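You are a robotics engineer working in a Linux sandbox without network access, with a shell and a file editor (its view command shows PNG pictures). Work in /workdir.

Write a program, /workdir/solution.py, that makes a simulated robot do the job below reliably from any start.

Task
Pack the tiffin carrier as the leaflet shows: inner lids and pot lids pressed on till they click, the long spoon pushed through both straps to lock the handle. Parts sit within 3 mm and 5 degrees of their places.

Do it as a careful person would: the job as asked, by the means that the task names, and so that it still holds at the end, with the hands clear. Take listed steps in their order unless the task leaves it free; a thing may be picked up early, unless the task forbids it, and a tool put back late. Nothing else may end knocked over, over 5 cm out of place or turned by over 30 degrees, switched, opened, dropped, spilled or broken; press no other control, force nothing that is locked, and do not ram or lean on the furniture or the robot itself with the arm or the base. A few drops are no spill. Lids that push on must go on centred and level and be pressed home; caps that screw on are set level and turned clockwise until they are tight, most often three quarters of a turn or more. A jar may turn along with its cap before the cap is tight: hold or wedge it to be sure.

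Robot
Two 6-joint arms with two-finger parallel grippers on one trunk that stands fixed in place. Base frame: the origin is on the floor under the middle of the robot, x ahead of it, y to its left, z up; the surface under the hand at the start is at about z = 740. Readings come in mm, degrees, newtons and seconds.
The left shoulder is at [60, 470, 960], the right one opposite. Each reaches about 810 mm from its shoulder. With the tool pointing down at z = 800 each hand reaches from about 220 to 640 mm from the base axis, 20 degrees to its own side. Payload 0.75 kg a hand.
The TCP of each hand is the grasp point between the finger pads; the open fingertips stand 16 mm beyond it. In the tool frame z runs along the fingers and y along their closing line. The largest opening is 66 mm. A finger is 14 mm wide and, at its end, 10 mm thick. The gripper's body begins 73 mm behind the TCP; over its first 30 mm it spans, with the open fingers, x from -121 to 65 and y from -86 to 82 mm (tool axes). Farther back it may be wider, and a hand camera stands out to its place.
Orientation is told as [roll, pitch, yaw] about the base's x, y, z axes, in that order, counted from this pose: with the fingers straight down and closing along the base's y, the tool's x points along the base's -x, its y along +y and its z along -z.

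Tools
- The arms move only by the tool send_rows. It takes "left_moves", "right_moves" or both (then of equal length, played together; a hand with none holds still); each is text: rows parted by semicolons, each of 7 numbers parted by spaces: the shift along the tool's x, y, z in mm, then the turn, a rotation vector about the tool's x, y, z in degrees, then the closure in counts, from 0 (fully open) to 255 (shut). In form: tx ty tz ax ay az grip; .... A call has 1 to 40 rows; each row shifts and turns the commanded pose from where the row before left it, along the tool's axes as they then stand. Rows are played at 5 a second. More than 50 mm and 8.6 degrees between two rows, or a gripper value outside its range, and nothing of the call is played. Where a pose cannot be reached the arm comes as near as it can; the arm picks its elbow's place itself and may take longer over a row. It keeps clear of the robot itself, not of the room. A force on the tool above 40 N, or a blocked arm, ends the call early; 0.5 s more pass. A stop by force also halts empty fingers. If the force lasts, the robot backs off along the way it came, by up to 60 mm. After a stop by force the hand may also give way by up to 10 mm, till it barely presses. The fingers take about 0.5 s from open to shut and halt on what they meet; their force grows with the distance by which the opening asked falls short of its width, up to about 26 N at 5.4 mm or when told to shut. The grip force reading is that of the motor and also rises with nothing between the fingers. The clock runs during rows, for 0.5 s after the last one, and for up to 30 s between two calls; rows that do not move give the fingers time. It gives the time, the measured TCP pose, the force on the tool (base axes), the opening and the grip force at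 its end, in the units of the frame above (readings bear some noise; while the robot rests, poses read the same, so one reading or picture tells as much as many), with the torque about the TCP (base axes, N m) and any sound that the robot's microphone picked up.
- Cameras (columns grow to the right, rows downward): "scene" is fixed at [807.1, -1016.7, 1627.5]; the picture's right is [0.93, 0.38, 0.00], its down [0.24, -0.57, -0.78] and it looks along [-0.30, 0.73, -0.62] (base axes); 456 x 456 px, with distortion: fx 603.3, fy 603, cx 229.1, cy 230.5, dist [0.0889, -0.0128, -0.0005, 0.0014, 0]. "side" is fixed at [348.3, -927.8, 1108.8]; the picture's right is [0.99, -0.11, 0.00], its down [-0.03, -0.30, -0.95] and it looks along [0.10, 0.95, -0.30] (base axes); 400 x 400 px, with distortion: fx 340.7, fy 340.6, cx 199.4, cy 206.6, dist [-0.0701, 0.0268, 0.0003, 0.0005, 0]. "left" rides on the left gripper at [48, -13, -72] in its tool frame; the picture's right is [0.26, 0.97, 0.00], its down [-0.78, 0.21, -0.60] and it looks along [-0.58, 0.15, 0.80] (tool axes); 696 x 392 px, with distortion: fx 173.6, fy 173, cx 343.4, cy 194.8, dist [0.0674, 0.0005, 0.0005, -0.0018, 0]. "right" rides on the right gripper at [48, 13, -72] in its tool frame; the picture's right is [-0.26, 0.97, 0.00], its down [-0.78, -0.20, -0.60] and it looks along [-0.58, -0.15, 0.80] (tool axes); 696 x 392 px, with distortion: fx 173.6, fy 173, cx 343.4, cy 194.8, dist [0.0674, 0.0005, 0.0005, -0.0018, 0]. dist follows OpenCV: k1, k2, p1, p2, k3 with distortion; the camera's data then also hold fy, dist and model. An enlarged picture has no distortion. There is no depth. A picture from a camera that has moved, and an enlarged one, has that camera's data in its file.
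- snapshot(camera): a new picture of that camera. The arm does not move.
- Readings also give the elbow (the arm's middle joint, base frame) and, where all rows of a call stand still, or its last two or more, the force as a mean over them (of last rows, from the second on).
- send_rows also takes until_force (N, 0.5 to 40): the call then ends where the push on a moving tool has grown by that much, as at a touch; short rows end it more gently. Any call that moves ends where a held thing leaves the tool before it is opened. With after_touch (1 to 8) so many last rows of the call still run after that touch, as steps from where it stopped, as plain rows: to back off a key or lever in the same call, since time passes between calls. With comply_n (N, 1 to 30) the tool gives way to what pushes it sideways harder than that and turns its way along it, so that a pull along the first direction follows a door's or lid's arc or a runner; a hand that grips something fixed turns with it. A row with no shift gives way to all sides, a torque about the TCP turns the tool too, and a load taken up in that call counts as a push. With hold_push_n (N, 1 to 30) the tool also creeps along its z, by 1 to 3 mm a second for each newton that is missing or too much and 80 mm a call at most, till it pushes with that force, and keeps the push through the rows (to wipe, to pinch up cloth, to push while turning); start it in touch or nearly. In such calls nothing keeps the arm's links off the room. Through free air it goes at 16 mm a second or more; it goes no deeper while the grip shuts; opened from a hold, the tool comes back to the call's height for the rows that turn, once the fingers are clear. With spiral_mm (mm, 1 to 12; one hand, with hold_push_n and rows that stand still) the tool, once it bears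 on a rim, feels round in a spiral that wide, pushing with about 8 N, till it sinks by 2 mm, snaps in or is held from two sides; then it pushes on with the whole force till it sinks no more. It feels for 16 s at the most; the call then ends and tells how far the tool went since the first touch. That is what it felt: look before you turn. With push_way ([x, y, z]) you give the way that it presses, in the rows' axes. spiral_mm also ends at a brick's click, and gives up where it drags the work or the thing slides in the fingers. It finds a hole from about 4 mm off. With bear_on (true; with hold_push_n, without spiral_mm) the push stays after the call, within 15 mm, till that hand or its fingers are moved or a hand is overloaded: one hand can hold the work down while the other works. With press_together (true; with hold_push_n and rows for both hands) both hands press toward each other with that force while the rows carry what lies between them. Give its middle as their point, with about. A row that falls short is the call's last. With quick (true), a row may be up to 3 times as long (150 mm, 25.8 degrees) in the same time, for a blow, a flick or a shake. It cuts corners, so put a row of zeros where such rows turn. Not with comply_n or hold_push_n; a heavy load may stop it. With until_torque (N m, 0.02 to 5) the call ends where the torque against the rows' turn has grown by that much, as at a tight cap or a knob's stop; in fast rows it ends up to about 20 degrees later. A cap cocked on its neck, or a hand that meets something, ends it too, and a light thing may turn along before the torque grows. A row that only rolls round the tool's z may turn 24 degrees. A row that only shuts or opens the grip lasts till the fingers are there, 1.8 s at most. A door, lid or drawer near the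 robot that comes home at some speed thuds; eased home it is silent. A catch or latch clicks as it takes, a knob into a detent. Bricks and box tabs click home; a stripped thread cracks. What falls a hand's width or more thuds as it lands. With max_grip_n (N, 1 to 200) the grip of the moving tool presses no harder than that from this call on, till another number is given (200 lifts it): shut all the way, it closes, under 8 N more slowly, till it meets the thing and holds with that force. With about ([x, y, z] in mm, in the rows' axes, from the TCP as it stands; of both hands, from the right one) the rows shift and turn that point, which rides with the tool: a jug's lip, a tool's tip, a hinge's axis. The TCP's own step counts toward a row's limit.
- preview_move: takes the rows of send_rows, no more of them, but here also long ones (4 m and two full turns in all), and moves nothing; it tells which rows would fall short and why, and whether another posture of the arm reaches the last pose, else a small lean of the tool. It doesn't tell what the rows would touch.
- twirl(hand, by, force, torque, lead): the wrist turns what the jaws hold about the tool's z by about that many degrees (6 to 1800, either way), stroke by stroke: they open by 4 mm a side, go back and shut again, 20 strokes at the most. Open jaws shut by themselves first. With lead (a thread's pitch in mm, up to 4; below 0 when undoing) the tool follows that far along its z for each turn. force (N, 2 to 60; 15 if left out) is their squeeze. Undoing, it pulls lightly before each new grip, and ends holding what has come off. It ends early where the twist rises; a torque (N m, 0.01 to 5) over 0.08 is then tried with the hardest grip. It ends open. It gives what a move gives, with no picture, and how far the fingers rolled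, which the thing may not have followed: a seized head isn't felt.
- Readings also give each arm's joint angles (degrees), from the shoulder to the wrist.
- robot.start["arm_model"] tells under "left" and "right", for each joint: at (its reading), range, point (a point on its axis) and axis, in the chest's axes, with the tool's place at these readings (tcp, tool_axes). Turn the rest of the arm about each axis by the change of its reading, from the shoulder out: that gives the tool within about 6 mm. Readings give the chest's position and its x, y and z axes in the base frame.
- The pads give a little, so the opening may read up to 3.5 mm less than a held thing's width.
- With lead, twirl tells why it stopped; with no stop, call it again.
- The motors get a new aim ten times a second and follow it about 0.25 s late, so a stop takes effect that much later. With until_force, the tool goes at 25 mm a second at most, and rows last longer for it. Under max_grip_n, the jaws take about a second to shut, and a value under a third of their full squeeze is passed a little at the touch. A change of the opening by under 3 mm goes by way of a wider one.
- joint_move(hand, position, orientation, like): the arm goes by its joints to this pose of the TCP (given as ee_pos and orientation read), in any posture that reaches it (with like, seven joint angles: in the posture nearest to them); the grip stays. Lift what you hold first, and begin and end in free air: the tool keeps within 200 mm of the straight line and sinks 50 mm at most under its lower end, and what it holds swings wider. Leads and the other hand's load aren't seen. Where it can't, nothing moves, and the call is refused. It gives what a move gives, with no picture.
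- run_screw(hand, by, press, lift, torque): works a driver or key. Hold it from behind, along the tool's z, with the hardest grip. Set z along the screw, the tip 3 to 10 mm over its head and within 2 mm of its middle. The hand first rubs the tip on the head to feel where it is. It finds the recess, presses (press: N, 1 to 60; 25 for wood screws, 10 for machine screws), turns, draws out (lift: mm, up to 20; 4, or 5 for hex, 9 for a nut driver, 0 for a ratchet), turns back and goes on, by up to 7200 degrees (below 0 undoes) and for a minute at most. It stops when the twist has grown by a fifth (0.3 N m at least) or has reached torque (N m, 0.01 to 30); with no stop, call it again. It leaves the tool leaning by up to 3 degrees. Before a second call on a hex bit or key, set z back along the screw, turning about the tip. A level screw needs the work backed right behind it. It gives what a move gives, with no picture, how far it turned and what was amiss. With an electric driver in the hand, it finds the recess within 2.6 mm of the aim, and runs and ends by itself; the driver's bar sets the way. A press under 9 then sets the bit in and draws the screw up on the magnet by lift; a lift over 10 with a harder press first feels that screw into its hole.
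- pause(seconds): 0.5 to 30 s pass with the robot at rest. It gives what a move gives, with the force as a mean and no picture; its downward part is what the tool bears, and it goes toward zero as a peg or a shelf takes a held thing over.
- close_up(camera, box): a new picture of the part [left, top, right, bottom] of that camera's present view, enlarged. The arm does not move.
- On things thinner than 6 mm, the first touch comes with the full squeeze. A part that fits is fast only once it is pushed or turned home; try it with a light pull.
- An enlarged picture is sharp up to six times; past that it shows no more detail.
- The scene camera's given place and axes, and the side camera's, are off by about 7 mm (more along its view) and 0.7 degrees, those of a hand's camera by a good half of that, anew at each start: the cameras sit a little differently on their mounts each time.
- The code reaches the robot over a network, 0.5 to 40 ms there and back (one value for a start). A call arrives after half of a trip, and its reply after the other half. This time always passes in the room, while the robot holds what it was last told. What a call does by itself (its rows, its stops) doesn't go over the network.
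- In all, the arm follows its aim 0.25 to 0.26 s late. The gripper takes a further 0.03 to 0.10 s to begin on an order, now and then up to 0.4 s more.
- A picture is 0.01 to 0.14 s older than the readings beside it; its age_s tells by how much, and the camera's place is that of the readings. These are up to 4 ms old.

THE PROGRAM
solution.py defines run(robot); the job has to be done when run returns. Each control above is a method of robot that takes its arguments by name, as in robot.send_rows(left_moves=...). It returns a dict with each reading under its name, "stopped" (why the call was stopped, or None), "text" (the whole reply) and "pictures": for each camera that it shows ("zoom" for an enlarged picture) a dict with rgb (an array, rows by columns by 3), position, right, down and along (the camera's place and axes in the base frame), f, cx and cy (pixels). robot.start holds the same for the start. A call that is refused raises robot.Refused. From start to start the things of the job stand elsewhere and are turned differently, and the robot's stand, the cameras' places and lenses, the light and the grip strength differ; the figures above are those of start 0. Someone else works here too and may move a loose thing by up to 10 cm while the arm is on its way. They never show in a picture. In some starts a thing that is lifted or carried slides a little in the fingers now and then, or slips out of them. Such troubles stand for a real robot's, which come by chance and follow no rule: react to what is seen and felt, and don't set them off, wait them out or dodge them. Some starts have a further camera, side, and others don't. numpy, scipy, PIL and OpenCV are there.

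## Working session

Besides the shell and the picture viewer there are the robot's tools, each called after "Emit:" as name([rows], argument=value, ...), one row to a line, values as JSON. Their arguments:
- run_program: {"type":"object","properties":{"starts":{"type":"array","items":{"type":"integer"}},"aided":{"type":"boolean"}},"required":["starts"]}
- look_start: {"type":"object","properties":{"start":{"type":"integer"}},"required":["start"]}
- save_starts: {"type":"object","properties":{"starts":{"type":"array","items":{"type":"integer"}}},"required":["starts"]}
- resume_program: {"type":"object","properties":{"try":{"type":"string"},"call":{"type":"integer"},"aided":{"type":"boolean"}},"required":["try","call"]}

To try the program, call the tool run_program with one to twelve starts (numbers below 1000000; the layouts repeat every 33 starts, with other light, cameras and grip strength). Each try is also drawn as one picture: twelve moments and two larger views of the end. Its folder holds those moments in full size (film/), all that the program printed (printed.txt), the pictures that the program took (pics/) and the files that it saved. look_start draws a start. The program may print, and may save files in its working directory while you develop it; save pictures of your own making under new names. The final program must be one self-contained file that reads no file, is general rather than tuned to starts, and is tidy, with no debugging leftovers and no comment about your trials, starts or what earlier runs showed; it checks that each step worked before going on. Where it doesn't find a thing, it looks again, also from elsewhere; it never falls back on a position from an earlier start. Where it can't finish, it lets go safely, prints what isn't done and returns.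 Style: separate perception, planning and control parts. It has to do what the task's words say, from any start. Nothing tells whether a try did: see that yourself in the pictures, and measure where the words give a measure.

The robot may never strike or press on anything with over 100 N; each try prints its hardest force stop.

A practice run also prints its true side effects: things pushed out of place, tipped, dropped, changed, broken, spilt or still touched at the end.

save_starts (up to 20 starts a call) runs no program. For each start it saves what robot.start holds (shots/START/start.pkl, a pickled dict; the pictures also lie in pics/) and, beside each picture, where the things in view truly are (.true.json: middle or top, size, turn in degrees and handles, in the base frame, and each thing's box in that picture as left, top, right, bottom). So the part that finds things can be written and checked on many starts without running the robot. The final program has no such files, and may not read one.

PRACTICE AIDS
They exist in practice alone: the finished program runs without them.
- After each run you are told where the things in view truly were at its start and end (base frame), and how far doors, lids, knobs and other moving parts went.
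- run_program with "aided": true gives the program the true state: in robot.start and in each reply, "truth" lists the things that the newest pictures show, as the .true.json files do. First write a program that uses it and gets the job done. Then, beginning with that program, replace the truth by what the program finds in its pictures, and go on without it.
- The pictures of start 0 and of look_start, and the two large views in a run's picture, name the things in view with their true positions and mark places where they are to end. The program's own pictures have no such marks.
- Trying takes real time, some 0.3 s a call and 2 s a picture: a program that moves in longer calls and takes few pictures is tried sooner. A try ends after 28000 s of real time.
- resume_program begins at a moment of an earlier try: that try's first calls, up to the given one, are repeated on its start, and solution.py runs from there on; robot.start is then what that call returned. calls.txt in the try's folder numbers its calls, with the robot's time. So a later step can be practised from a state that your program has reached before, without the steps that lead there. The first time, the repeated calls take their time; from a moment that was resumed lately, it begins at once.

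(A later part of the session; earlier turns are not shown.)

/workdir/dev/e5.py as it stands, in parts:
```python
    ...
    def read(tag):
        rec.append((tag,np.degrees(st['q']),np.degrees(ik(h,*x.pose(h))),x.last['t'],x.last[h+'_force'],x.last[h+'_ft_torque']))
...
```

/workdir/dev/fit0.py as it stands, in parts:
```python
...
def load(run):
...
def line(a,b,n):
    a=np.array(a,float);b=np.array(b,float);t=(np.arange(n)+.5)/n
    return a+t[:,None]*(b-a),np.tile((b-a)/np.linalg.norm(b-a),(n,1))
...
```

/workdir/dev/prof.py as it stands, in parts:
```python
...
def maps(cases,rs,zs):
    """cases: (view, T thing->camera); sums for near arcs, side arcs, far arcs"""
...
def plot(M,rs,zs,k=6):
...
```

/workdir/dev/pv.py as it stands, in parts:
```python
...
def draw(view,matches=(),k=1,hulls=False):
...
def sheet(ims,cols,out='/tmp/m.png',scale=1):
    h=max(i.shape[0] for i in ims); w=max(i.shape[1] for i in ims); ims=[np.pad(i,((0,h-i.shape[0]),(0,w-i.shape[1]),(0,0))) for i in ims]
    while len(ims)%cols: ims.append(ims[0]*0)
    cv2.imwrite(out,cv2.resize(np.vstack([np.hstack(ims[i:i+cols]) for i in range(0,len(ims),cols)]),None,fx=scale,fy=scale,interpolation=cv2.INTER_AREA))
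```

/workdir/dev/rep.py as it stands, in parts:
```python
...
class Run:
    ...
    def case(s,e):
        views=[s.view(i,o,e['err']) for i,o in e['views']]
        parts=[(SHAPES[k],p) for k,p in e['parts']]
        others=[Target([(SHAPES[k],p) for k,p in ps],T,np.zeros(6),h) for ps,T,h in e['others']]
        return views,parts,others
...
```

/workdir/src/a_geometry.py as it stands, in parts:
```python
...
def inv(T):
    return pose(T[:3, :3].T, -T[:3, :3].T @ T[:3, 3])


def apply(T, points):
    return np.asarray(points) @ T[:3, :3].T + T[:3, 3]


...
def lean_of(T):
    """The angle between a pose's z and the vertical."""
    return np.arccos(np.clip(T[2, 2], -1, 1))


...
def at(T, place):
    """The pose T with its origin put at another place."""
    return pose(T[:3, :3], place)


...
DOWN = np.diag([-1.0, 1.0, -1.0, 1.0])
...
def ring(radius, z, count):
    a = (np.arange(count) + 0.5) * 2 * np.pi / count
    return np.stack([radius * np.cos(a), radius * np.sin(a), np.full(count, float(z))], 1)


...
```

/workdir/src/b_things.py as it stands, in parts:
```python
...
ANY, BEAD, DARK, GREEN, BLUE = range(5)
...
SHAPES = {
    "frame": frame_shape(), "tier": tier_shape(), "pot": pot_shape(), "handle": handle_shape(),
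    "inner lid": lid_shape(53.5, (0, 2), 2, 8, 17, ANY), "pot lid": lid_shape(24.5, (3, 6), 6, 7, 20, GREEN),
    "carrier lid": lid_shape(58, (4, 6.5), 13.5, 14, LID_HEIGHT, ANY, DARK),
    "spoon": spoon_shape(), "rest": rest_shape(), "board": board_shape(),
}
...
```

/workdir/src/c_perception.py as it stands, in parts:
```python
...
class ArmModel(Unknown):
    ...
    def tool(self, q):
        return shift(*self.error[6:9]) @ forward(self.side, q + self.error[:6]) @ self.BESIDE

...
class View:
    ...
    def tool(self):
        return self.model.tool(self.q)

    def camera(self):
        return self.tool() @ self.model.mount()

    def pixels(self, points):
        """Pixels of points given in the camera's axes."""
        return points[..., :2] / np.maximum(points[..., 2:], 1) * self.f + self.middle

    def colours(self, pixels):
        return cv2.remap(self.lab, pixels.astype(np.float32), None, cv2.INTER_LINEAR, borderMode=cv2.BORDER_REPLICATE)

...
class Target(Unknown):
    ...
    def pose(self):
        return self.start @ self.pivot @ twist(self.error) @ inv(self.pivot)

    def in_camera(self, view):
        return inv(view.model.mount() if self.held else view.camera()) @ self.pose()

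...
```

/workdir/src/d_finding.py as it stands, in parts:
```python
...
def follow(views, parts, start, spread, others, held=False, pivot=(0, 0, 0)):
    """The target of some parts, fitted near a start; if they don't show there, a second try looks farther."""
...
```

```bash
cd /workdir; for f in dev/logger.py dev/ed.py dev/lg.sh dev/show.py dev/rep.py dev/ev.py dev/prof.py dev/plan2.py dev/build.sh; do echo "#### $f"; cat $f; done
```

```text
#### dev/logger.py


# ---------------- development log ----------------
import pickle,time,traceback
np.set_printoptions(linewidth=220,suppress=True,precision=1)
LOG=open('log.txt','w'); EV=[]; G={'truth':{},'n':0,'pics':0}
def say(*a):
    print('[%d %.0f]'%(G['n'],G['job'].link.readings['t']),*a,file=LOG,flush=True)
def f1(v): return '('+' '.join('%.1f'%x for x in np.ravel(v))+')'
def tru(thing,near=None):
    c=[t for t in G.get('now') or [] if NAME.get(t['name'],t['name'])==thing.name]
    if not c: return None
    ref=thing.place if near is None else near
    t=min(c,key=lambda t:norm(np.array(t['centre'])-ref)); p=np.array(t['centre'],float)
    if thing.kind=='frame': p[2]=750
    elif thing.kind!='spoon': p[2]-=thing.shape.height/2
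    return p,t
def mid(thing,T=None):
    T=thing.pose if T is None else T
    if thing.kind=='frame': return T[:3,3]
    return T[:3,3] if thing.kind=='spoon' else apply(T,[0,0,thing.shape.height/2])-[0,0,thing.shape.height/2]
def wrapm(cls,name,before=None,after=None):
    old=getattr(cls,name)
    def new(self,*a,**k):
        if before: before(self,*a,**k)
        r=old(self,*a,**k)
        if after:
            try: after(self,r,*a,**k)
            except Exception: say('logger',traceback.format_exc()[-300:])
        return r
    setattr(cls,name,new)
def _picture(self,side,box):
    r=self.robot.close_up(camera=side,box=[int(e) for e in box]); G['n']+=1; G['pics']+=1; p=r['pictures']['zoom']; p['index']=G['pics']
    if r.get('truth'): G['now']=r['truth']
    EV.append(('pic',G['n'],dict({k:v for k,v in p.items() if k!='rgb'},cam=side,truth=r.get('truth'),read={k:v for k,v in self.readings.items() if k not in('pictures','text','truth')})))
    return p
Link.picture=_picture
def _play(self,r,side,rows):
    G['n']+=1
    if r or self.readings.get('heard'): say('   !!',r,self.readings.get('heard'))
wrapm(Link,'play',after=_play)
def _vinit(self,r,picture,*a): self.index=picture['index']
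wrapm(View,'__init__',after=_vinit)
_follow=follow
def follow(views,parts,start,spread,others,held=False,pivot=(0,0,0)):
    t=_follow(views,parts,start,spread,others,held,pivot); T=t.pose() if t.found else None
    nm={id(v):k for k,v in SHAPES.items()}
    EV.append(('follow',G['n'],dict(views=[(v.index,v.opening) for v in views],parts=[(nm[id(s)],p) for s,p in parts],start=start,spread=spread,held=held,pivot=pivot,out=T,err={v.model.side:(v.model.error.copy(),v.model.told_mount) for v in views},others=[([(nm[id(s)],p) for s,p in o.parts],o.pose(),o.held) for o in others])))
    G.setdefault('fits',[]).append('%s%d/%d'%('' if T is not None else 'FAIL',t.seen,100*t.agreement)); return t
_fit=fit
def fit(views,targets,*a,**k):
    G['lastfit']=targets[0]; return _fit(views,targets,*a,**k)
def fits(): return ' '.join(G.pop('fits',[])[-6:])
def _survey(j,r):
    say('survey missing',r,'board',f1(j.table.board[:2,3]),*[h[0]+f1(deg(a.model.error[:6]))+f1(a.model.error[9:12]) for h,a in j.arms.items()])
    say('   ',' '.join('%s%s%s'%(t.name,f1(t.place),'^%d'%deg(lean_of(t.pose)) if lean_of(t.pose)>.04 else '') for t in j.table.things))
wrapm(Job,'survey',after=_survey)
def _pick0(j,thing,plan): say('== pick',thing.name,plan.side,'rating %.0f'%plan.rating,'tilt %.0f'%deg(lean_of(plan.pick@DOWN)),'heading %.0f>%.0f'%(deg(yaw_of(plan.pick@DOWN)),deg(yaw_of(plan.place@DOWN))),'again'*thing.packed); G['was']=thing.pose.copy()
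def _hinit(h,r,arm,thing,grasp):
    s=thing.shape.symmetries(360)@grasp.pose; e=min((untwist(inv(T)@inv(h.inside)) for T in s),key=lambda e:norm(e[3:]))
    say('   grasp: seen-survey',f1(thing.place-G['was'][:3,3]),'tool err',f1(e[:3]),'width',arm.width,fits()); G['in0']=h.inside
wrapm(Job,'approach',before=_pick0); wrapm(Hold,'__init__',after=_hinit)
def inhand(h):
    d=untwist(inv(G['in0'])@h.inside); G['in0']=h.inside; t=tru(h.thing,h.pose[:3,3])
    return 'hand'+f1(d[:3])+f1(deg(d[3:]))+' lean %.1f'%deg(lean_of(h.pose))+('/%s'%t[1].get('tilt') if t else '')
wrapm(Job,'lift',after=lambda j,r: say('   lifted',inhand(j.hold),'w',j.hold.arm.width,fits()))
def _align(j,r,step,place):
    h=j.hold; fr=j.table.frame; rel=mid(h.thing,h.pose)-j.seat(step)[:3,3]; a,b=tru(h.thing,h.pose[:3,3]),tru(j.table.called(step.onto) if step.onto else fr); s=''
    if a and b:
        true=a[0]-np.r_[b[0][:2],750+step.seat[2,3]]-(0 if step.onto else fr.pose[:3,:3]@step.seat[:3,3]*[1,1,0]); s='ERR'+f1(rel-true)
    say('   align rel',f1(rel),s,inhand(h),'fr',f1(fr.place),'%.1f %.1f'%(deg(lean_of(fr.pose)),deg(yaw_of(fr.pose))),fits())
wrapm(Job,'align',after=_align)
def _bear(a,r,goals,force,point): say('     bear %.0f n%d'%(-force[2],len(goals)),f1(a.pose[:3,3]-goals[-1][:3,3]),'F',f1(a.link.readings[a.side+'_force']))
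wrapm(Arm,'bear',after=_bear)
def _glide(a,r,goal,way,d): say('     glide',f1(a.pose[:3,3]-goal[:3,3]-way*d[-1]))
wrapm(Arm,'glide',after=_glide)
def _inspect(j,r,step,arm):
    t=j.begun; a,b=tru(t),tru(j.table.frame); fr=j.table.frame.pose; s=''
    if a and b: s='TRUE'+f1(fr[:3,:3].T@(a[0]-b[0])-step.seat[:3,3])+' tilt %s frame %s %s'%(a[1].get('tilt'),f1(b[0][:2]),b[1]['yaw'])
    say('   inspect',r,f1(j.off[:3,3]),'%.1f'%deg(lean_of(j.off)),s,fits())
wrapm(Job,'sits',after=_inspect)
wrapm(Job,'put_down',before=lambda j,spot,plan: say('   put down at',f1(spot[:3,3])))
def _minit(m,r,text):
    say('   MISHAP',text,fits()); G['mis']=G.get('mis',0)+1
    if G['mis']>3: raise RuntimeError('too many mishaps')
Mishap.__init__=lambda self,text:(Exception.__init__(self,text),_minit(self,None,text))[0]
wrapm(Job,'__init__',after=lambda j,r,robot: G.update(job=j))
_run=run
def run(robot):
    try: _run(robot)
    except RuntimeError: pass
    except Exception: print(traceback.format_exc()[-700:])
    finally: pickle.dump(EV,open('events.pkl','wb')); say('end cpu %.0f'%time.process_time())
#### dev/ed.py
def sub(f,a,b,n=1):
    f={'a':'a_geometry','b':'b_things','c':'c_perception','d':'d_finding','e':'e_planning','f':'f_control','g':'g_job'}.get(f,f)
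    f='/workdir/src/%s.py'%f if '/' not in f else '/workdir/'+f
    s=open(f).read(); assert a in s,(f,a); open(f,'w').write(s.replace(a,b,n))
def between(f,a,b,new):
    """replace from the start of a up to (not including) b"""
    f={'a':'a_geometry','b':'b_things','c':'c_perception','d':'d_finding','e':'e_planning','f':'f_control','g':'g_job'}.get(f,f)
    f='/workdir/src/%s.py'%f if '/' not in f else '/workdir/'+f
    s=open(f).read(); i=s.index(a); j=s.index(b,i+1) if b else len(s); open(f,'w').write(s[:i]+new+s[j:])
#### dev/lg.sh
#!/bin/bash
# lg.sh run 'from pattern' lines
grep -v -E "^\S+ \S+     [a-z]" /workdir/runs/$1/log.txt | grep -m1 -A${3:-400} -E "$2" | cut -c1-210 | sed 's/  */ /g'
#### dev/show.py
# show.py run n:k:view ... : replay the k-th follow at call n and draw that view
exec(open('/workdir/dev/rep.py').read().split("if __name__")[0])
r=Run(sys.argv[1]); ims=[]
for a in sys.argv[2:]:
    n,k,vi=(list(map(int,a.split(':')))+[-1])[:3]; e=[e for m,e in r.fol if m==n][k]
    views,parts,others=r.case(e); t=follow(views,parts,e['start'],e['spread'],others,e['held'],e['pivot']); m=shown(views,t,others)
    print(a,[k for k,_ in e['parts']],t.seen,'%.2f'%t.agreement,t.error[:3],deg(t.error[3:]),'doubt',t.doubt[:3],deg(t.doubt[3:])); ims.append(draw(views[vi],m))
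sheet(ims,2)
#### dev/rep.py
# replay of logged follow() calls
exec(open('/workdir/dev/pv.py').read())
import pickle,glob,re
class Run:
    def __init__(s,name):
        s.d='/workdir/runs/'+name; s.ev=pickle.load(open(s.d+'/events.pkl','rb'))
        s.files=sorted(glob.glob(s.d+'/pics/*zoom.png'),key=lambda f:int(re.findall(r'(\d+)_zoom',f)[0]))
        s.pics={e['index']:e for k,n,e in s.ev if k=='pic'}; s.fol=[(n,e) for k,n,e in s.ev if k=='follow']
    def view(s,i,opening,err):
        p=dict(s.pics[i]); p['rgb']=cv2.imread(s.files[i-1])[...,::-1]
        m=ArmModel(p['cam'],err[p['cam']][1]); m.error=err[p['cam']][0].copy(); v=View(p,m,opening); v.index=i; v.truth=p['truth']; return v
    def case(s,e):
        views=[s.view(i,o,e['err']) for i,o in e['views']]
        parts=[(SHAPES[k],p) for k,p in e['parts']]
        others=[Target([(SHAPES[k],p) for k,p in ps],T,np.zeros(6),h) for ps,T,h in e['others']]
        return views,parts,others
def shown(views,t,others):
    return [Match(v,t,[b for o in others for b in o.bodies(v)],[t],6) for v in views]
if __name__=='__main__':
    ims=[]
    for name in sys.argv[1:]:
        r=Run(name)
        for n,e in r.fol:
            if e['out'] is None and len(e['views'])<6:
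                views,parts,others=r.case(e); t=Target(parts,e['start'],np.array(e['spread'],float),e['held'],e['pivot']); fit(views,[t],others); m=shown(views,t,others)
                print(name,n,[k for k,_ in e['parts']],t.seen,'%.2f'%t.agreement,t.error[:3],deg(t.error[3:]))
                ims+=[draw(v,m) for v in views[:2]]
    sheet(ims[:12],2,scale=1)
#### dev/ev.py
# replay aligns (held + carrier) and compare their relative place with the truth
exec(open('/workdir/dev/rep.py').read().split("if __name__")[0])
if len(sys.argv)>1 and sys.argv[1].endswith('.py'): exec(open(sys.argv.pop(1)).read())
res={}
for name in sys.argv[1:]:
    r=Run(name)
    for (n,e),(m,c) in zip(r.fol,r.fol[1:]):
        if n==m and e['held'] and any(k=='frame' for k,_ in c['parts']):
            kind=e['parts'][0][0]; views,parts,others=r.case(e); h=follow(views,parts,e['start'],e['spread'],others,True,e['pivot'])
            views,parts,others=r.case(c); others[0].start=h.pose(); f=follow(views,parts,c['start'],c['spread'],others,False,c['pivot'])
            H=views[0].tool()@h.pose(); F=f.pose(); hm=apply(H,[0,0,SHAPES[kind].height/2*(kind!='spoon')])
            tr=views[0].truth or []; a=[t for t in tr if (KIND.get(t['name']) or t['name'].split()[-1])==kind]; b=[t for t in tr if t['name']=='carrier frame']
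            if not a or not b or norm((hm-F[:3,3])[:2])>(45 if kind!='spoon' else 200) or deg(lean_of(views[0].tool()@DOWN))>45 and kind=='tier': continue
            a=min(a,key=lambda t:norm(t['centre']-hm)); true=np.array(a['centre'])-[*b[0]['centre'][:2],750]
            res.setdefault(kind,[]).append([*(hm-F[:3,3]-true),100*h.agreement,100*f.agreement,f.seen,deg(lean_of(H))-a.get('tilt',0)])
for k,v in res.items():
    v=np.array(v); print(k,len(v),'mean',v.mean(0).round(2).tolist(),'sd',v[:,:3].std(0).round(2).tolist(),'max',np.abs(v[:,:3]).max(0),'min',v[:,3:6].min(0))
#### dev/prof.py
# edge maps over (r,z) of round things, from logged fits
exec(open('/workdir/dev/rep.py').read().split("if __name__")[0])
def maps(cases,rs,zs):
    """cases: (view, T thing->camera); sums for near arcs, side arcs, far arcs"""
    a=np.arange(72)*2*np.pi/72; R,Z=np.meshgrid(rs,zs); acc=np.zeros((6,)+R.shape); cnt=acc.copy()
    for v,T in cases:
        eye=inv(T)[:3,3]; az=np.arctan2(eye[1],eye[0]); L=v.lab
        for ang in a:
            u=np.array([np.cos(ang),np.sin(ang),0]); P=R[...,None]*u+Z[...,None]*UP; C=apply(T,P); m=C[len(zs)//2,len(rs)//2][None]
            if not v.shows(m)[0]: continue
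            t=T[:3,:3]@np.cross(UP,u); n=unit(np.cross(t,unit(m[0]))); ray=unit(eye-P[len(zs)//2,len(rs)//2])
            d=max(.25,m[0,2]/v.f*.7); c0,c1,c2=[v.colours(v.pixels(C+k*n)) for k in(-d,0,d)]; g=norm(c2-c0,axis=2); g=g/(g+5)
            sl=deg(np.arctan2(ray@UP,ray@u)); k=int(np.clip(sl//30,0,5)); acc[k]+=g; cnt[k]+=1
    return acc/np.maximum(cnt,1),cnt[:,0,0]
def plot(M,rs,zs,k=6):
    out=[]
    for m in M:
        im=cv2.applyColorMap((255*np.clip(m/.8,0,1)).astype(np.uint8),cv2.COLORMAP_VIRIDIS)[::-1]; im=cv2.resize(im,None,fx=k,fy=k,interpolation=cv2.INTER_NEAREST)
        for i,r in enumerate(rs):
            if abs(r/2-round(r/2))<1e-6: cv2.line(im,(i*k+k//2,0),(i*k+k//2,2000),(255,255,255),1); cv2.putText(im,'%d'%r,(i*k+4,10),0,.35,(0,0,255))
        for i,z in enumerate(zs[::-1]):
            if abs(z/2-round(z/2))<1e-6: cv2.line(im,(0,i*k+k//2),(2000,i*k+k//2),(255,255,255),1); cv2.putText(im,'%d'%z,(0,i*k),0,.35,(0,0,255))
        out.append(im)
    return out
if __name__=='__main__':
    cases=[]
    for name in ['020_start0','020_start3','020_start4','020_start18','019_start18']:
        r=Run(name)
        for n,e in r.fol:
            if [k for k,_ in e['parts']]==['tier'] and e['out'] is not None and not e['held'] and len(e['views'])==2 and e['out'][2,3]<760 and np.allclose(e['spread'][:2],4):
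                for v in r.case(e)[0]: cases.append((v,inv(v.camera())@e['out']))
    print(len(cases)); rs=np.arange(51,62.1,.25); ims=[]
    for zs in (np.arange(47,58.1,.25),np.arange(-3,8.1,.25)):
        M,c=maps(cases,rs,zs); print(c); ims+=plot(M[:5],rs,zs)
    sheet(ims,5)
#### dev/plan2.py
exec(open('/workdir/dev/pv.py').read())
def layout(n):
    tr={}
    for f in sorted(glob.glob('shots/%d/**/*.true.json'%n,recursive=True)):
        d=json.load(open(f)); d=d if isinstance(d,list) else d.get('things',d)
        for t in d: tr[(t['name'],tuple(t['centre']))]=t
    return true_things(list(tr.values()))
if __name__=='__main__':
  for n in range(int(sys.argv[1]),33,2):
    things,B=layout(n); fr=[t for t in things if t.kind=='frame'][0]; t0=time.time()
    if fr.pose[:3,0]@(SHOULDER['right']-fr.place)<0: fr.pose=fr.pose@turn('z',np.pi)
    out=[]
    for st in leaflet():
        c=[t for t in things if not t.packed and t.kind==st.kind and (t.name==st.name or 'lid' in st.kind)]
        if not c: out.append('?'); things.append(Thing(st.name,st.kind,fr.pose@st.seat,True)); continue
        th=c[0]; P=Planner(things,B,th); on=P.places(fr.pose@st.seat,entry_ways(st,fr.pose)); pk=P.picks(th.pose); p=best_plan(pk,on)
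        s='%s%.0f'%((p.side or '-')[0],p.rating)
        if p.rating<16:
            r=P.relay(P,on,fr.place+[0,0,0]); s+='(p%.0f R%.0f)'%(max(o.ratings.max() for o in pk.values()),r[0])
        out.append(s); th.pose=fr.pose@st.seat; th.packed=True
    print(n,fr.place[:2],' '.join(out),'%.0fs'%(time.time()-t0),flush=True)
#### dev/build.sh
#!/bin/bash
cd /workdir; cat src/[a-g]_*.py > solution.py
if [ "$1" = dev ]; then head -2 dev/truthworld.py >> solution.py; cat dev/logger.py $2 >> solution.py; fi
python3 -c "exec(open('solution.py').read())"
```

```bash
cd /workdir; cat dev/pv.py; head -3 dev/truthworld.py; python3 dev/show.py 021_start4 591:1:1 591:1:0 591:0:1 591:0:0; dev/lg.sh 021_start4 "pick pot lid" 22
```

```text
import sys,time; sys.path.insert(0,'/workdir/dev')
from data import *
from scipy.optimize import least_squares
exec(''.join(open('/workdir/'+f).read() for f in ['src/a_geometry.py','src/b_things.py','src/c_perception.py','src/d_finding.py','src/e_planning.py','src/f_control.py','src/g_job.py','dev/truthworld.py']))
np.set_printoptions(precision=1,suppress=True,linewidth=200)
def toolpose(r,h): return pose(Rotation.from_euler('xyz',r[h+'_orientation'],degrees=True).as_matrix()@DOWN[:3,:3],r[h+'_ee_pos'])
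def survey(run):
    log,pics=load(run); st=log[0][2]
    def told(h):
        m0=inv(toolpose(st,h))@camera_pose(st['pictures'][h])
        return m0@twist(np.median([untwist(inv(m0)@inv(toolpose(p['read'],h))@camera_pose(p)) for p in pics if p['cam']==h],0))
    models={h:ArmModel(h,told(h)) for h in('left','right')}
    V={h:[View(p,models[h],p['read'][h+'_grip_width']) for p in pics if p['cam']==h and 'dist' not in p][:11] for h in models}
    truth={(t['name'],tuple(t['centre'])):t for p in pics+[st] for t in p['truth'] or []}
    return models,V,list(truth.values())
def draw(view,matches=(),k=1,hulls=False):
    im=(255*cv2.cvtColor(view.lab,cv2.COLOR_Lab2BGR).clip(0,1)**.8).astype(np.uint8); im=cv2.resize(im,None,fx=k,fy=k,interpolation=cv2.INTER_CUBIC)
    for m in matches:
        if m.view is view:
            ok=((np.abs(m.offsets)<2)&(m.strengths>.25)).any(1)
            for p,o in zip(m.pixels,ok): cv2.circle(im,tuple((((p+.5)*k-.5)*16).astype(int)),12,(0,255,0) if o else (0,0,255),-1,cv2.LINE_AA,4)
    if hulls:
        for h in finger_hulls(round(view.opening)):
            c=np.concatenate([np.linspace(a,b,12) for a in h.corners for b in h.corners]); C=apply(inv(view.model.mount()),c); C=C[C[:,2]>5]
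            cv2.polylines(im,[cv2.convexHull((view.pixels(C)*k).astype(np.int32))],True,(0,255,255),1)
    return im
def sheet(ims,cols,out='/tmp/m.png',scale=1):
    h=max(i.shape[0] for i in ims); w=max(i.shape[1] for i in ims); ims=[np.pad(i,((0,h-i.shape[0]),(0,w-i.shape[1]),(0,0))) for i in ims]
    while len(ims)%cols: ims.append(ims[0]*0)
    cv2.imwrite(out,cv2.resize(np.vstack([np.hstack(ims[i:i+cols]) for i in range(0,len(ims),cols)]),None,fx=scale,fy=scale,interpolation=cv2.INTER_AREA))
KIND={'carrier frame':'frame','carrier handle':'handle','long spoon':'spoon','spoon rest':'rest','inner lid':'inner lid','pot lid':'pot lid','carrier lid':'carrier lid'}
NAME={'spice powder pot':'spice pot','carrier frame':'frame','carrier handle':'handle','long spoon':'spoon','spoon rest':'rest'}
def true_pose(t,board):
591:1:1 ['pot lid'] 202 0.77 [ 1.4  0.3 -1.1] [-1.4  4.7  0. ] doubt [0.2 0.1 0.2] [0.7 0.7 0. ]
591:1:0 ['pot lid'] 202 0.77 [ 1.4  0.3 -1.1] [-1.4  4.7  0. ] doubt [0.2 0.1 0.2] [0.7 0.7 0. ]
591:0:1 ['frame', 'tier', 'tier', 'tier', 'tier', 'inner lid', 'inner lid', 'pot', 'pot'] 672 0.74 [0.  0.3 2.4] [-0.3 -0.   0.7] doubt [0.1 0.1 0.1] [0.1 0.1 0.2]
591:0:0 ['frame', 'tier', 'tier', 'tier', 'tier', 'inner lid', 'inner lid', 'pot', 'pot'] 672 0.74 [0.  0.3 2.4] [-0.3 -0.   0.7] doubt [0.1 0.1 0.1] [0.1 0.1 0.2]
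[500 766] == pick pot lid right rating 33 tilt 15 heading 30>45 
[513 789] glide (0.1 -0.6 -1.6)
[514 790] grasp: seen-survey (0.5 -0.1 1.4) tool err (0.3 -0.5 1.5) width 12.6 66/100 132/100
[517 793] lifted hand(-0.1 -0.5 0.2)(-0.2 -0.3 -0.2) lean 0.5/0 w 12.6 37/100
[517 793] put down at (390.8 -33.8 750.0)
[522 799] glide (0.8 0.4 -0.7)
[523 801] bear 5 n1 (2.3 0.7 2.7) F (-0.6 -0.2 15.3)
[525 804] == pick pot lid left rating 30 tilt 22 heading -45>-57 
[537 824] glide (0.2 -0.9 1.4)
[538 825] grasp: seen-survey (0.6 -2.7 2.9) tool err (-1.6 0.3 -0.9) width 12.7 37/100 66/100 132/100
[541 829] lifted hand(0.6 -0.1 0.1)(0.0 -0.0 -0.0) lean 0.6/0 w 12.7 39/100
[544 832] align rel (-133.8 -5.5 45.5) ERR(1.2 -0.5 0.5) hand(-0.1 -0.0 -0.0)(-0.2 0.1 0.0) lean 0.7/1 fr (472.8 120.0 752.3) 0.4 -86.3 78/100 785/63 34/82
[547 835] align rel (-35.7 -0.8 46.4) ERR(0.3 0.2 0.4) hand(-0.0 -0.1 -0.0)(-0.0 0.2 -0.0) lean 0.4/0 fr (473.6 118.8 752.3) 0.4 -87.4 78/100 305/93 62/100
[552 840] align rel (0.4 0.3 14.6) ERR(0.4 -0.7 0.6) hand(0.1 -0.1 -0.1)(-0.2 -0.1 0.0) lean 0.4/0 fr (474.1 119.1 752.4) 0.3 -87.5 78/100 180/95 48/89
[555 843] glide (-0.2 0.2 0.3)
[556 845] !! None snap
[556 845] bear 5 n1 (-1.1 0.8 -0.8) F (0.2 -0.5 12.4)
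[557 846] bear 2 n1 (-0.6 0.2 0.0) F (-1.2 0.5 -2.5)
[564 851] inspect False (-2.5 -0.5 0.8) 2.5 TRUE(-2.0 -0.9 -1.1) tilt 0 frame (466.0 118.0) -88.0 725/70 216/95
[564 851] == pick pot lid left rating 28 tilt 21 heading -56>-57 again
[571 861] inspect False (-4.0 -1.0 4.1) 4.4 TRUE(-2.2 -0.6 -1.1) tilt 0 frame (466.0 118.0) -88.0 FAIL8/100 74/98 122/79 74/94
[576 866] glide (0.3 0.4 -0.4)
[577 866] grasp: seen-survey (-0.8 1.6 3.2) tool err (0.8 0.3 1.8) width 12.6 
```

View /tmp/m.png

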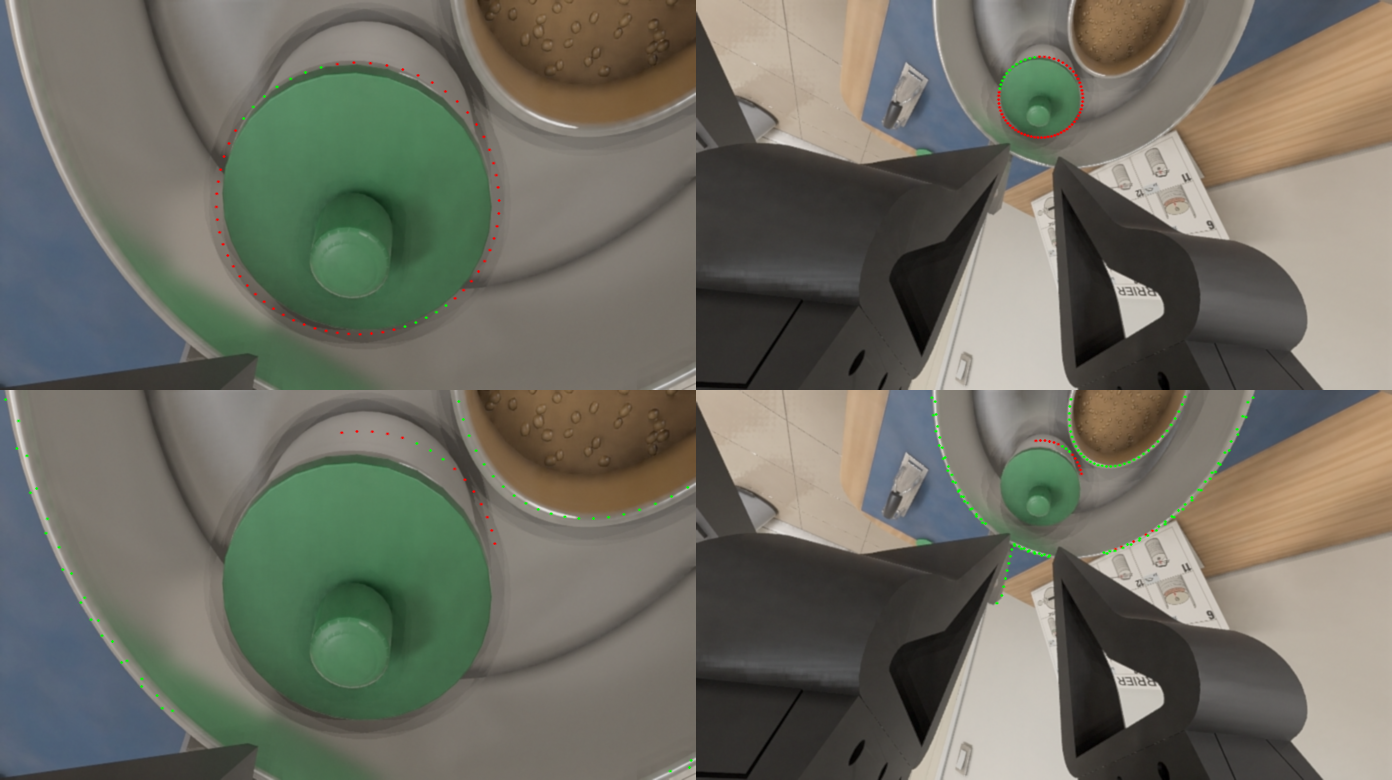

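```bash
cd /workdir; cat > /tmp/t1.py <<'E'
exec(open('/workdir/dev/rep.py').read().split("if __name__")[0])
r=Run('021_start4'); ims=[]
for n in (564,591):
  e=[e for m,e in r.fol if m==n][1]; c=[e for m,e in r.fol if m==n][0]
  views,parts,others=r.case(e); _,cp,co=r.case(c)
  for v in views:
    t=follow([v],parts,at(np.eye(4),e['start'][:3,3]),[3,3,4,.3,.3,0],others); f=follow([v],cp,c['start'],c['spread'],co,False,c['pivot'])
    print(n,v.index,'cam',v.camera()[:3,3],'lid',t.pose()[:3,3],t.seen,'%.2f'%t.agreement,'carrier top',apply(f.pose(),[0,0,205]),f.seen,'%.2f'%f.agreement, 'q',deg(v.q))
  tr=[t for t in views[0].truth if t['name'] in('pot lid','empty tier')]; print([(t['name'],t['centre']) for t in tr])
E
python3 /tmp/t1.py; head -3 runs/021_start4/log.txt | cut -c1-250
```

```text
564 191 cam [ 435.2  143.8 1047.9] lid [475.9  94.  929.1] 66 1.00 carrier top [474.6 119.  957.4] 170 0.88 q [-41.3  27.4  65.4  -4.   68.3  18.7]
564 192 cam [ 435.2  143.8 1047.9] lid [476.   94.1 929.3] 66 1.00 carrier top [474.6 119.2 957.9] 113 0.58 q [-41.3  27.4  65.4  -4.   68.3  18.7]
564 193 cam [ 369.6  142.3 1049.3] lid [476.8  94.3 928.5] 43 1.00 carrier top [474.2 119.5 956.9] 376 0.66 q [-47.   17.7  80.2  -1.7  63.1  12.7]
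564 194 cam [ 369.5  142.4 1049.2] lid [476.8  94.5 928.3] 43 0.93 carrier top [474.3 119.7 957.9] 85 0.94 q [-47.   17.7  80.3  -1.7  63.1  12.7]
[('empty tier', [464.0, 118.0, 928.0]), ('pot lid', [466.0, -302.0, 760.0]), ('pot lid', [467.0, 94.0, 937.0])]
591 200 cam [ 434.8  144.6 1042.8] lid [478.9  90.2 929.1] 66 1.00 carrier top [474.5 119.3 957.4] 144 0.89 q [-41.4  27.   67.   -3.3  66.6  18.2]
591 201 cam [ 434.8  144.6 1042.9] lid [479.   90.2 929.3] 66 1.00 carrier top [474.1 119.5 957.7] 63 0.89 q [-41.4  27.   66.9  -3.3  66.6  18.2]
591 202 cam [ 369.3  143.7 1045.9] lid [478.5  90.7 931.1] 36 0.94 carrier top [474.7 119.3 957. ] 382 0.67 q [-47.   17.2  81.7  -1.2  61.3  12.2]
591 203 cam [ 369.2  143.7 1045.9] lid [478.8  90.8 930.1] 36 0.83 carrier top [474.7 119.5 957.4] 85 0.82 q [-47.   17.2  81.7  -1.2  61.3  12.1]
[('empty tier', [464.0, 118.0, 928.0]), ('pot lid', [466.0, -302.0, 760.0]), ('pot lid', [470.0, 90.0, 937.0])]
[37 58] survey missing [] board (517.8 121.2) l(1.1 -0.2 0.2 -3.1 -2.2 0.5)(-5.7 6.4 4.0) r(-0.9 -0.3 0.2 2.4 -2.4 0.1)(0.7 0.9 2.9)
[37 58]     rasam tier(637.8 454.6 751.6) dal tier(676.3 288.3 752.2) rice tier(606.8 -39.0 751.4) empty tier(466.6 -18.7 750.7) carrier lid(627.9 120.8 751.4) inner lid(457.3 281.3 752.5) inner lid(486.1 456.2 752.7) frame(472.8 121.3 751.5) pot lid
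[37 58] == pick rice tier right rating 4 tilt 39 heading 29>60 
```

```bash
cd /workdir; cat > /tmp/t2.py <<'E'
exec(open('/workdir/dev/prof.py').read().split("if __name__=='__main__':\n    cases")[0])
cases=[];ims=[]
for name in ['021_start0','021_start18','021_start3','021_start4']:
    r=Run(name)
    for n,e in r.fol:
        if [k for k,_ in e['parts']]==['carrier lid']:
            print(name,n,e['held'],e['out'] is not None,len(e['views']),'tilt %.0f'%deg(lean_of(r.case(e)[0][0].tool()@DOWN)))
            if not e['held'] and e['out'] is not None:
                for v in r.case(e)[0]: cases.append((v,inv(v.camera())@e['out']))
print(len(cases))
ims=[draw(v) for v,T in cases[:4]]
sheet(ims,2)
E
python3 /tmp/t2.py; grep -h -A3 '"carrier lid"' start0/pics/000_scene.json | head; python3 - <<'E'
import json,glob
d=json.load(open(glob.glob('/workdir/shots/0/**/*scene*.true.json',recursive=True)[0])); d=d if isinstance(d,list) else d.get('things',d)
for t in d: print({k:v for k,v in t.items() if k!='box'})
E
```

```text
021_start0 587 False True 1 tilt 40
021_start0 589 False True 2 tilt 40
021_start0 598 True True 1 tilt 40
021_start0 602 True True 2 tilt 42
021_start0 605 True True 2 tilt 41
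021_start0 610 True True 2 tilt 40
021_start0 621 False True 4 tilt 40
7
{'name': 'carrier frame', 'centre': [415.0, 20.0, 875.0], 'size': [126.0, 122.0, 250.0], 'yaw': -90.0, 'tilt': 0, 'foot_top_z': [750.0, 1000.0]}
{'name': 'rice tier', 'centre': [550.0, -140.0, 777.0], 'size': [117.0, 117.0, 54.0], 'yaw': -90.0, 'tilt': 0, 'foot_top_z': [750.0, 804.0]}
{'name': 'dal tier', 'centre': [585.0, 168.0, 777.0], 'size': [117.0, 117.0, 54.0], 'yaw': 100.0, 'tilt': 0, 'foot_top_z': [750.0, 804.0]}
{'name': 'rasam tier', 'centre': [633.0, 373.0, 777.0], 'size': [117.0, 117.0, 54.0], 'yaw': 9.0, 'tilt': 0, 'foot_top_z': [750.0, 804.0]}
{'name': 'empty tier', 'centre': [400.0, -140.0, 777.0], 'size': [117.0, 117.0, 54.0], 'yaw': -90.0, 'tilt': 0, 'foot_top_z': [750.0, 804.0]}
{'name': 'spice powder pot', 'centre': [515.0, -255.0, 762.0], 'size': [49.0, 48.0, 25.0], 'yaw': -90.0, 'tilt': 0, 'foot_top_z': [750.0, 775.0]}
{'name': 'cashew pot', 'centre': [528.0, -404.0, 762.0], 'size': [49.0, 48.0, 25.0], 'yaw': 162.0, 'tilt': 0, 'foot_top_z': [750.0, 775.0]}
{'name': 'carrier lid', 'centre': [570.0, 20.0, 764.0], 'size': [116.0, 116.0, 28.0], 'yaw': -90.0, 'tilt': 0, 'foot_top_z': [750.0, 778.0]}
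{'name': 'carrier handle', 'centre': [335.0, -280.0, 777.0], 'size': [142.0, 32.0, 54.0], 'yaw': -90.0, 'tilt': 0, 'foot_top_z': [750.0, 804.0]}
{'name': 'long spoon', 'centre': [312.0, 28.0, 768.0], 'size': [200.0, 30.0, 8.0], 'yaw': -90.0, 'tilt': 11, 'foot_top_z': [761.0, 775.0]}
{'name': 'inner lid', 'centre': [400.0, 180.0, 758.0], 'size': [107.0, 107.0, 17.0], 'yaw': -90.0, 'tilt': 0, 'foot_top_z': [750.0, 767.0]}
{'name': 'inner lid', 'centre': [430.0, 393.0, 758.0], 'size': [107.0, 107.0, 17.0], 'yaw': -3.0, 'tilt': 0, 'foot_top_z': [750.0, 767.0]}
{'name': 'pot lid', 'centre': [377.0, -415.0, 758.0], 'size': [49.0, 49.0, 20.0], 'yaw': -106.0, 'tilt': 32, 'foot_top_z': [734.0, 783.0]}
{'name': 'pot lid', 'centre': [425.0, -255.0, 760.0], 'size': [49.0, 49.0, 20.0], 'yaw': -90.0, 'tilt': 0, 'foot_top_z': [750.0, 770.0]}
{'name': 'spoon rest', 'centre': [312.0, 45.0, 760.0], 'size': [132.0, 34.0, 20.0], 'yaw': -90.0, 'tilt': 0, 'foot_top_z': [750.0, 770.0]}
{'name': 'blue board', 'centre': [460.0, 20.0, 745.0], 'size': [860.0, 350.0, 10.0], 'yaw': -90.0, 'tilt': 0, 'foot_top_z': [740.0, 750.0]}
```

View /tmp/m.png

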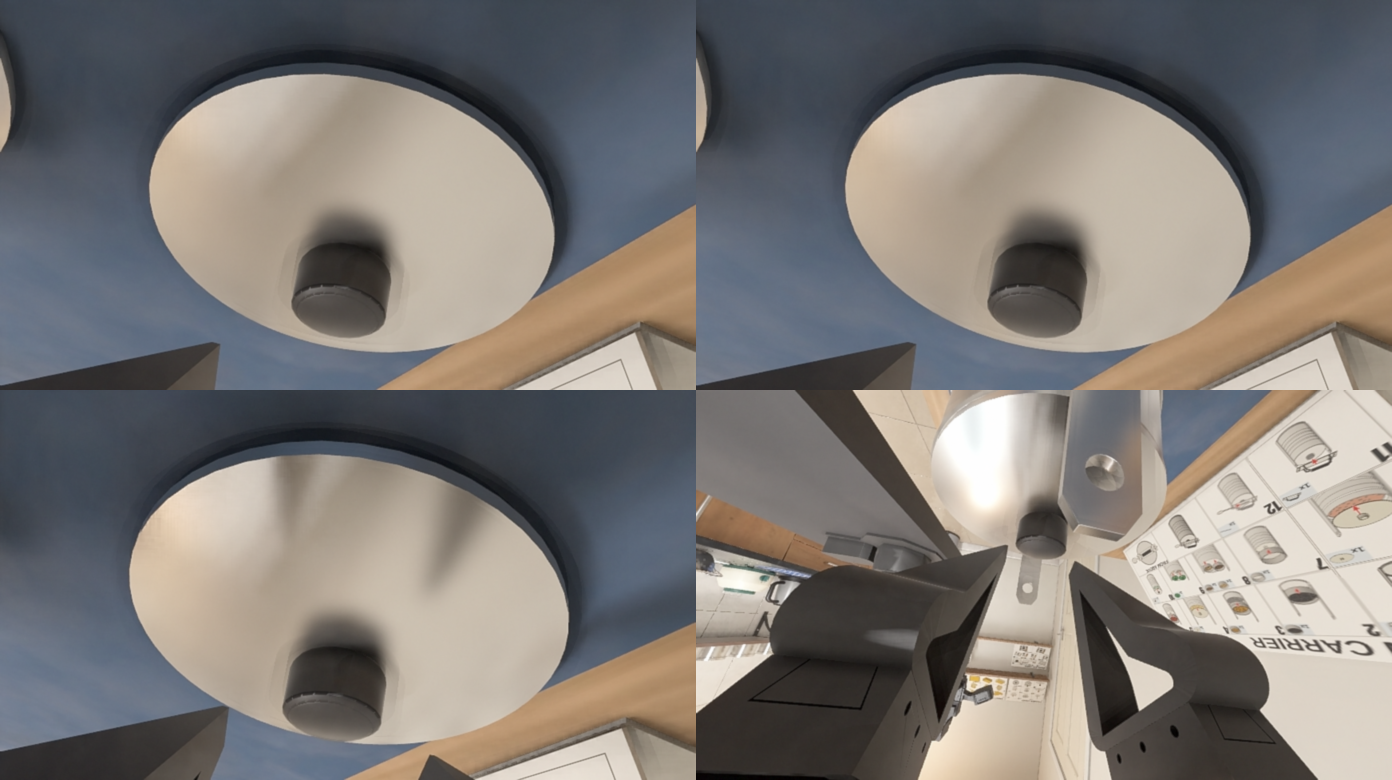

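```bash
cd /workdir; cat >> src/b_things.py <<'E'
E
cat > /tmp/t2.py <<'E'
exec(open('/workdir/dev/prof.py').read().split("if __name__=='__main__':\n    cases")[0])
def crease(radius,z,count,look=ANY):
    up,out=np.array([0,0,1]),ring(0.01,0,count)
    return np.c_[ring(radius,z,count),out+up,out-up,np.full(count,look)]
import copy
rim=copy.copy(SHAPES['carrier lid']); rim.edges=crease(58,6.5,96)
cases=[]
r=Run('021_start0')
for n,e in r.fol:
    if [k for k,_ in e['parts']]==['carrier lid'] and n in(589,598,602):
        views,parts,others=r.case(e)
        for v in views:
            t=follow([v],[(rim,np.eye(4))],e['out'],[2,2,2,1,1,0],others,e['held']); print(n,t.seen,t.agreement,t.error[:3],deg(t.error[3:]))
            if not e['held']: cases.append((v,t.in_camera(v)))
ims=[]
for rs,zs in ((np.arange(8,19.1,.25),np.arange(20,31.1,.25)),(np.arange(8,19.1,.25),np.arange(7,18.1,.25)),(np.arange(52,63.1,.25),np.arange(-1,10.1,.25))):
    M,c=maps(cases,rs,zs); print(c); ims+=plot(M[[0,1,2,3,4,5]],rs,zs,5)
sheet(ims,6)
E
python3 /tmp/t2.py
```

```text
589 96 1.0 [-0.1  0.4  0.2] [0.2 0.1 0. ]
589 85 1.0 [-0.1  0.1  0.3] [0.2 0.  0. ]
598 63 0.9523809523809523 [-0.2  0.4 -0.2] [-0.9 -0.3  0. ]
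602 64 0.890625 [0.1 0.9 2.2] [ 0.1 -2.   0. ]
602 64 0.890625 [0.2 0.9 2.3] [ 0.1 -2.1  0. ]
[ 6. 46. 16. 13. 36. 27.]
[ 0. 49. 19. 17. 49. 10.]
[ 0. 24. 27. 20. 41. 31.]
```

View /tmp/m.png

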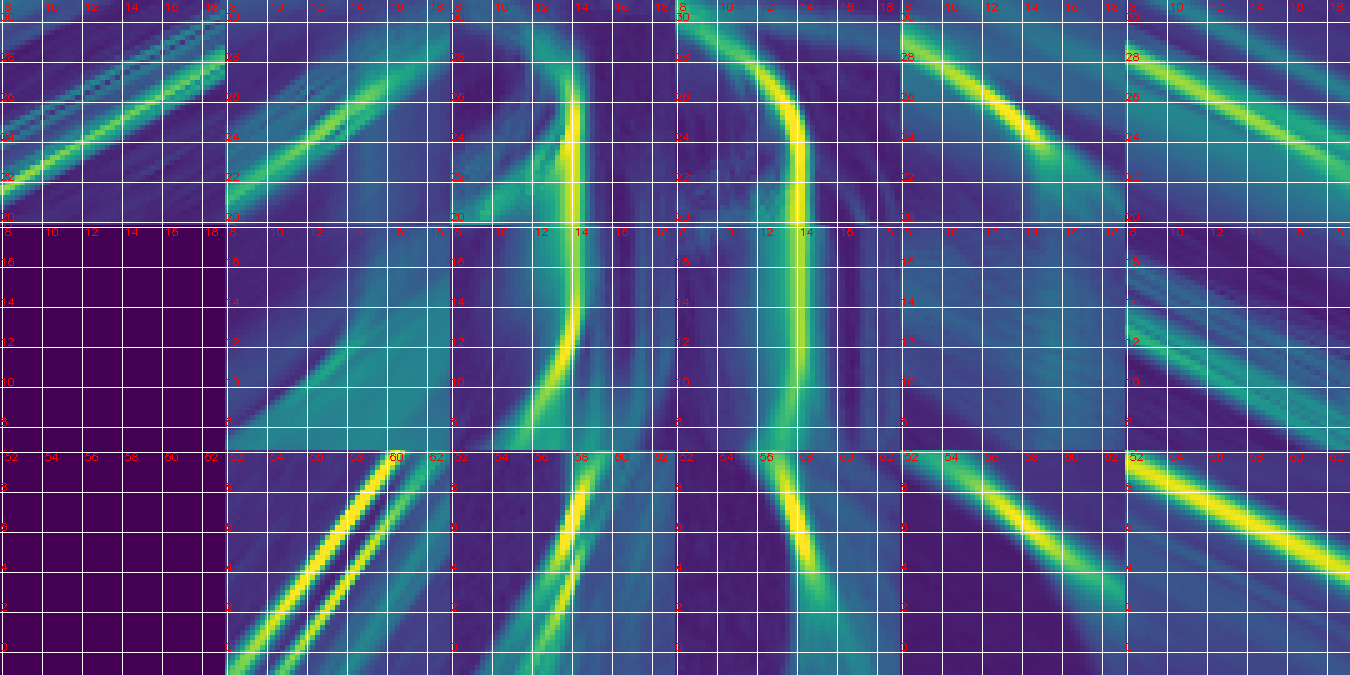

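```bash
cd /workdir; cat > /tmp/t3.py <<'E'
exec(open('/workdir/dev/rep.py').read().split("if __name__")[0])
r=Run('021_start0'); ims=[]
for n,e in r.fol:
    if [k for k,_ in e['parts']]==['handle']:
        views,parts,others=r.case(e); print(n,e['held'],e['out'] is not None,len(views),'tilt %.0f'%deg(lean_of(views[0].tool()@DOWN)))
        if len(ims)<3 and e['out'] is not None: ims.append(draw(views[-1]))
        if not e['held'] and e['out'] is not None and len(views)==2: 
            v=views[0]; T=inv(v.camera())@e['out']
            X,Y=np.meshgrid(np.arange(-80,80,.23),np.arange(-22,22,.23)); im=v.colours(v.pixels(apply(T,np.dstack([X,Y,X*0+3]))))
            rect=(255*cv2.cvtColor(im,cv2.COLOR_Lab2BGR).clip(0,1)).astype(np.uint8)
            for x in range(-80,80,10): cv2.line(rect,(int((x+80)/.23),0),(int((x+80)/.23),12),(0,0,255))
ims.append(rect); sheet(ims,2)
E
python3 /tmp/t3.py; ls runs/016_start0 runs/016_start0/pics | head -30
```

```text
627 False True 1 tilt 42
629 False True 2 tilt 42
638 True True 1 tilt 41
642 True True 2 tilt 43
645 True True 2 tilt 43
runs/016_start0:
calls.txt
film
film.png
log.pkl
pics
printed.txt
solution.py

runs/016_start0/pics:
507_scene.json
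507_scene.png
511_right.json
511_right.png
520_right.json
520_right.png
523_right.json
523_right.png
524_zoom.json
524_zoom.png
525_scene.json
525_scene.png
530_scene.json
530_scene.png
531_right.json
531_right.png
539_scene.json
539_scene.png
540_side.json
540_side.png
```

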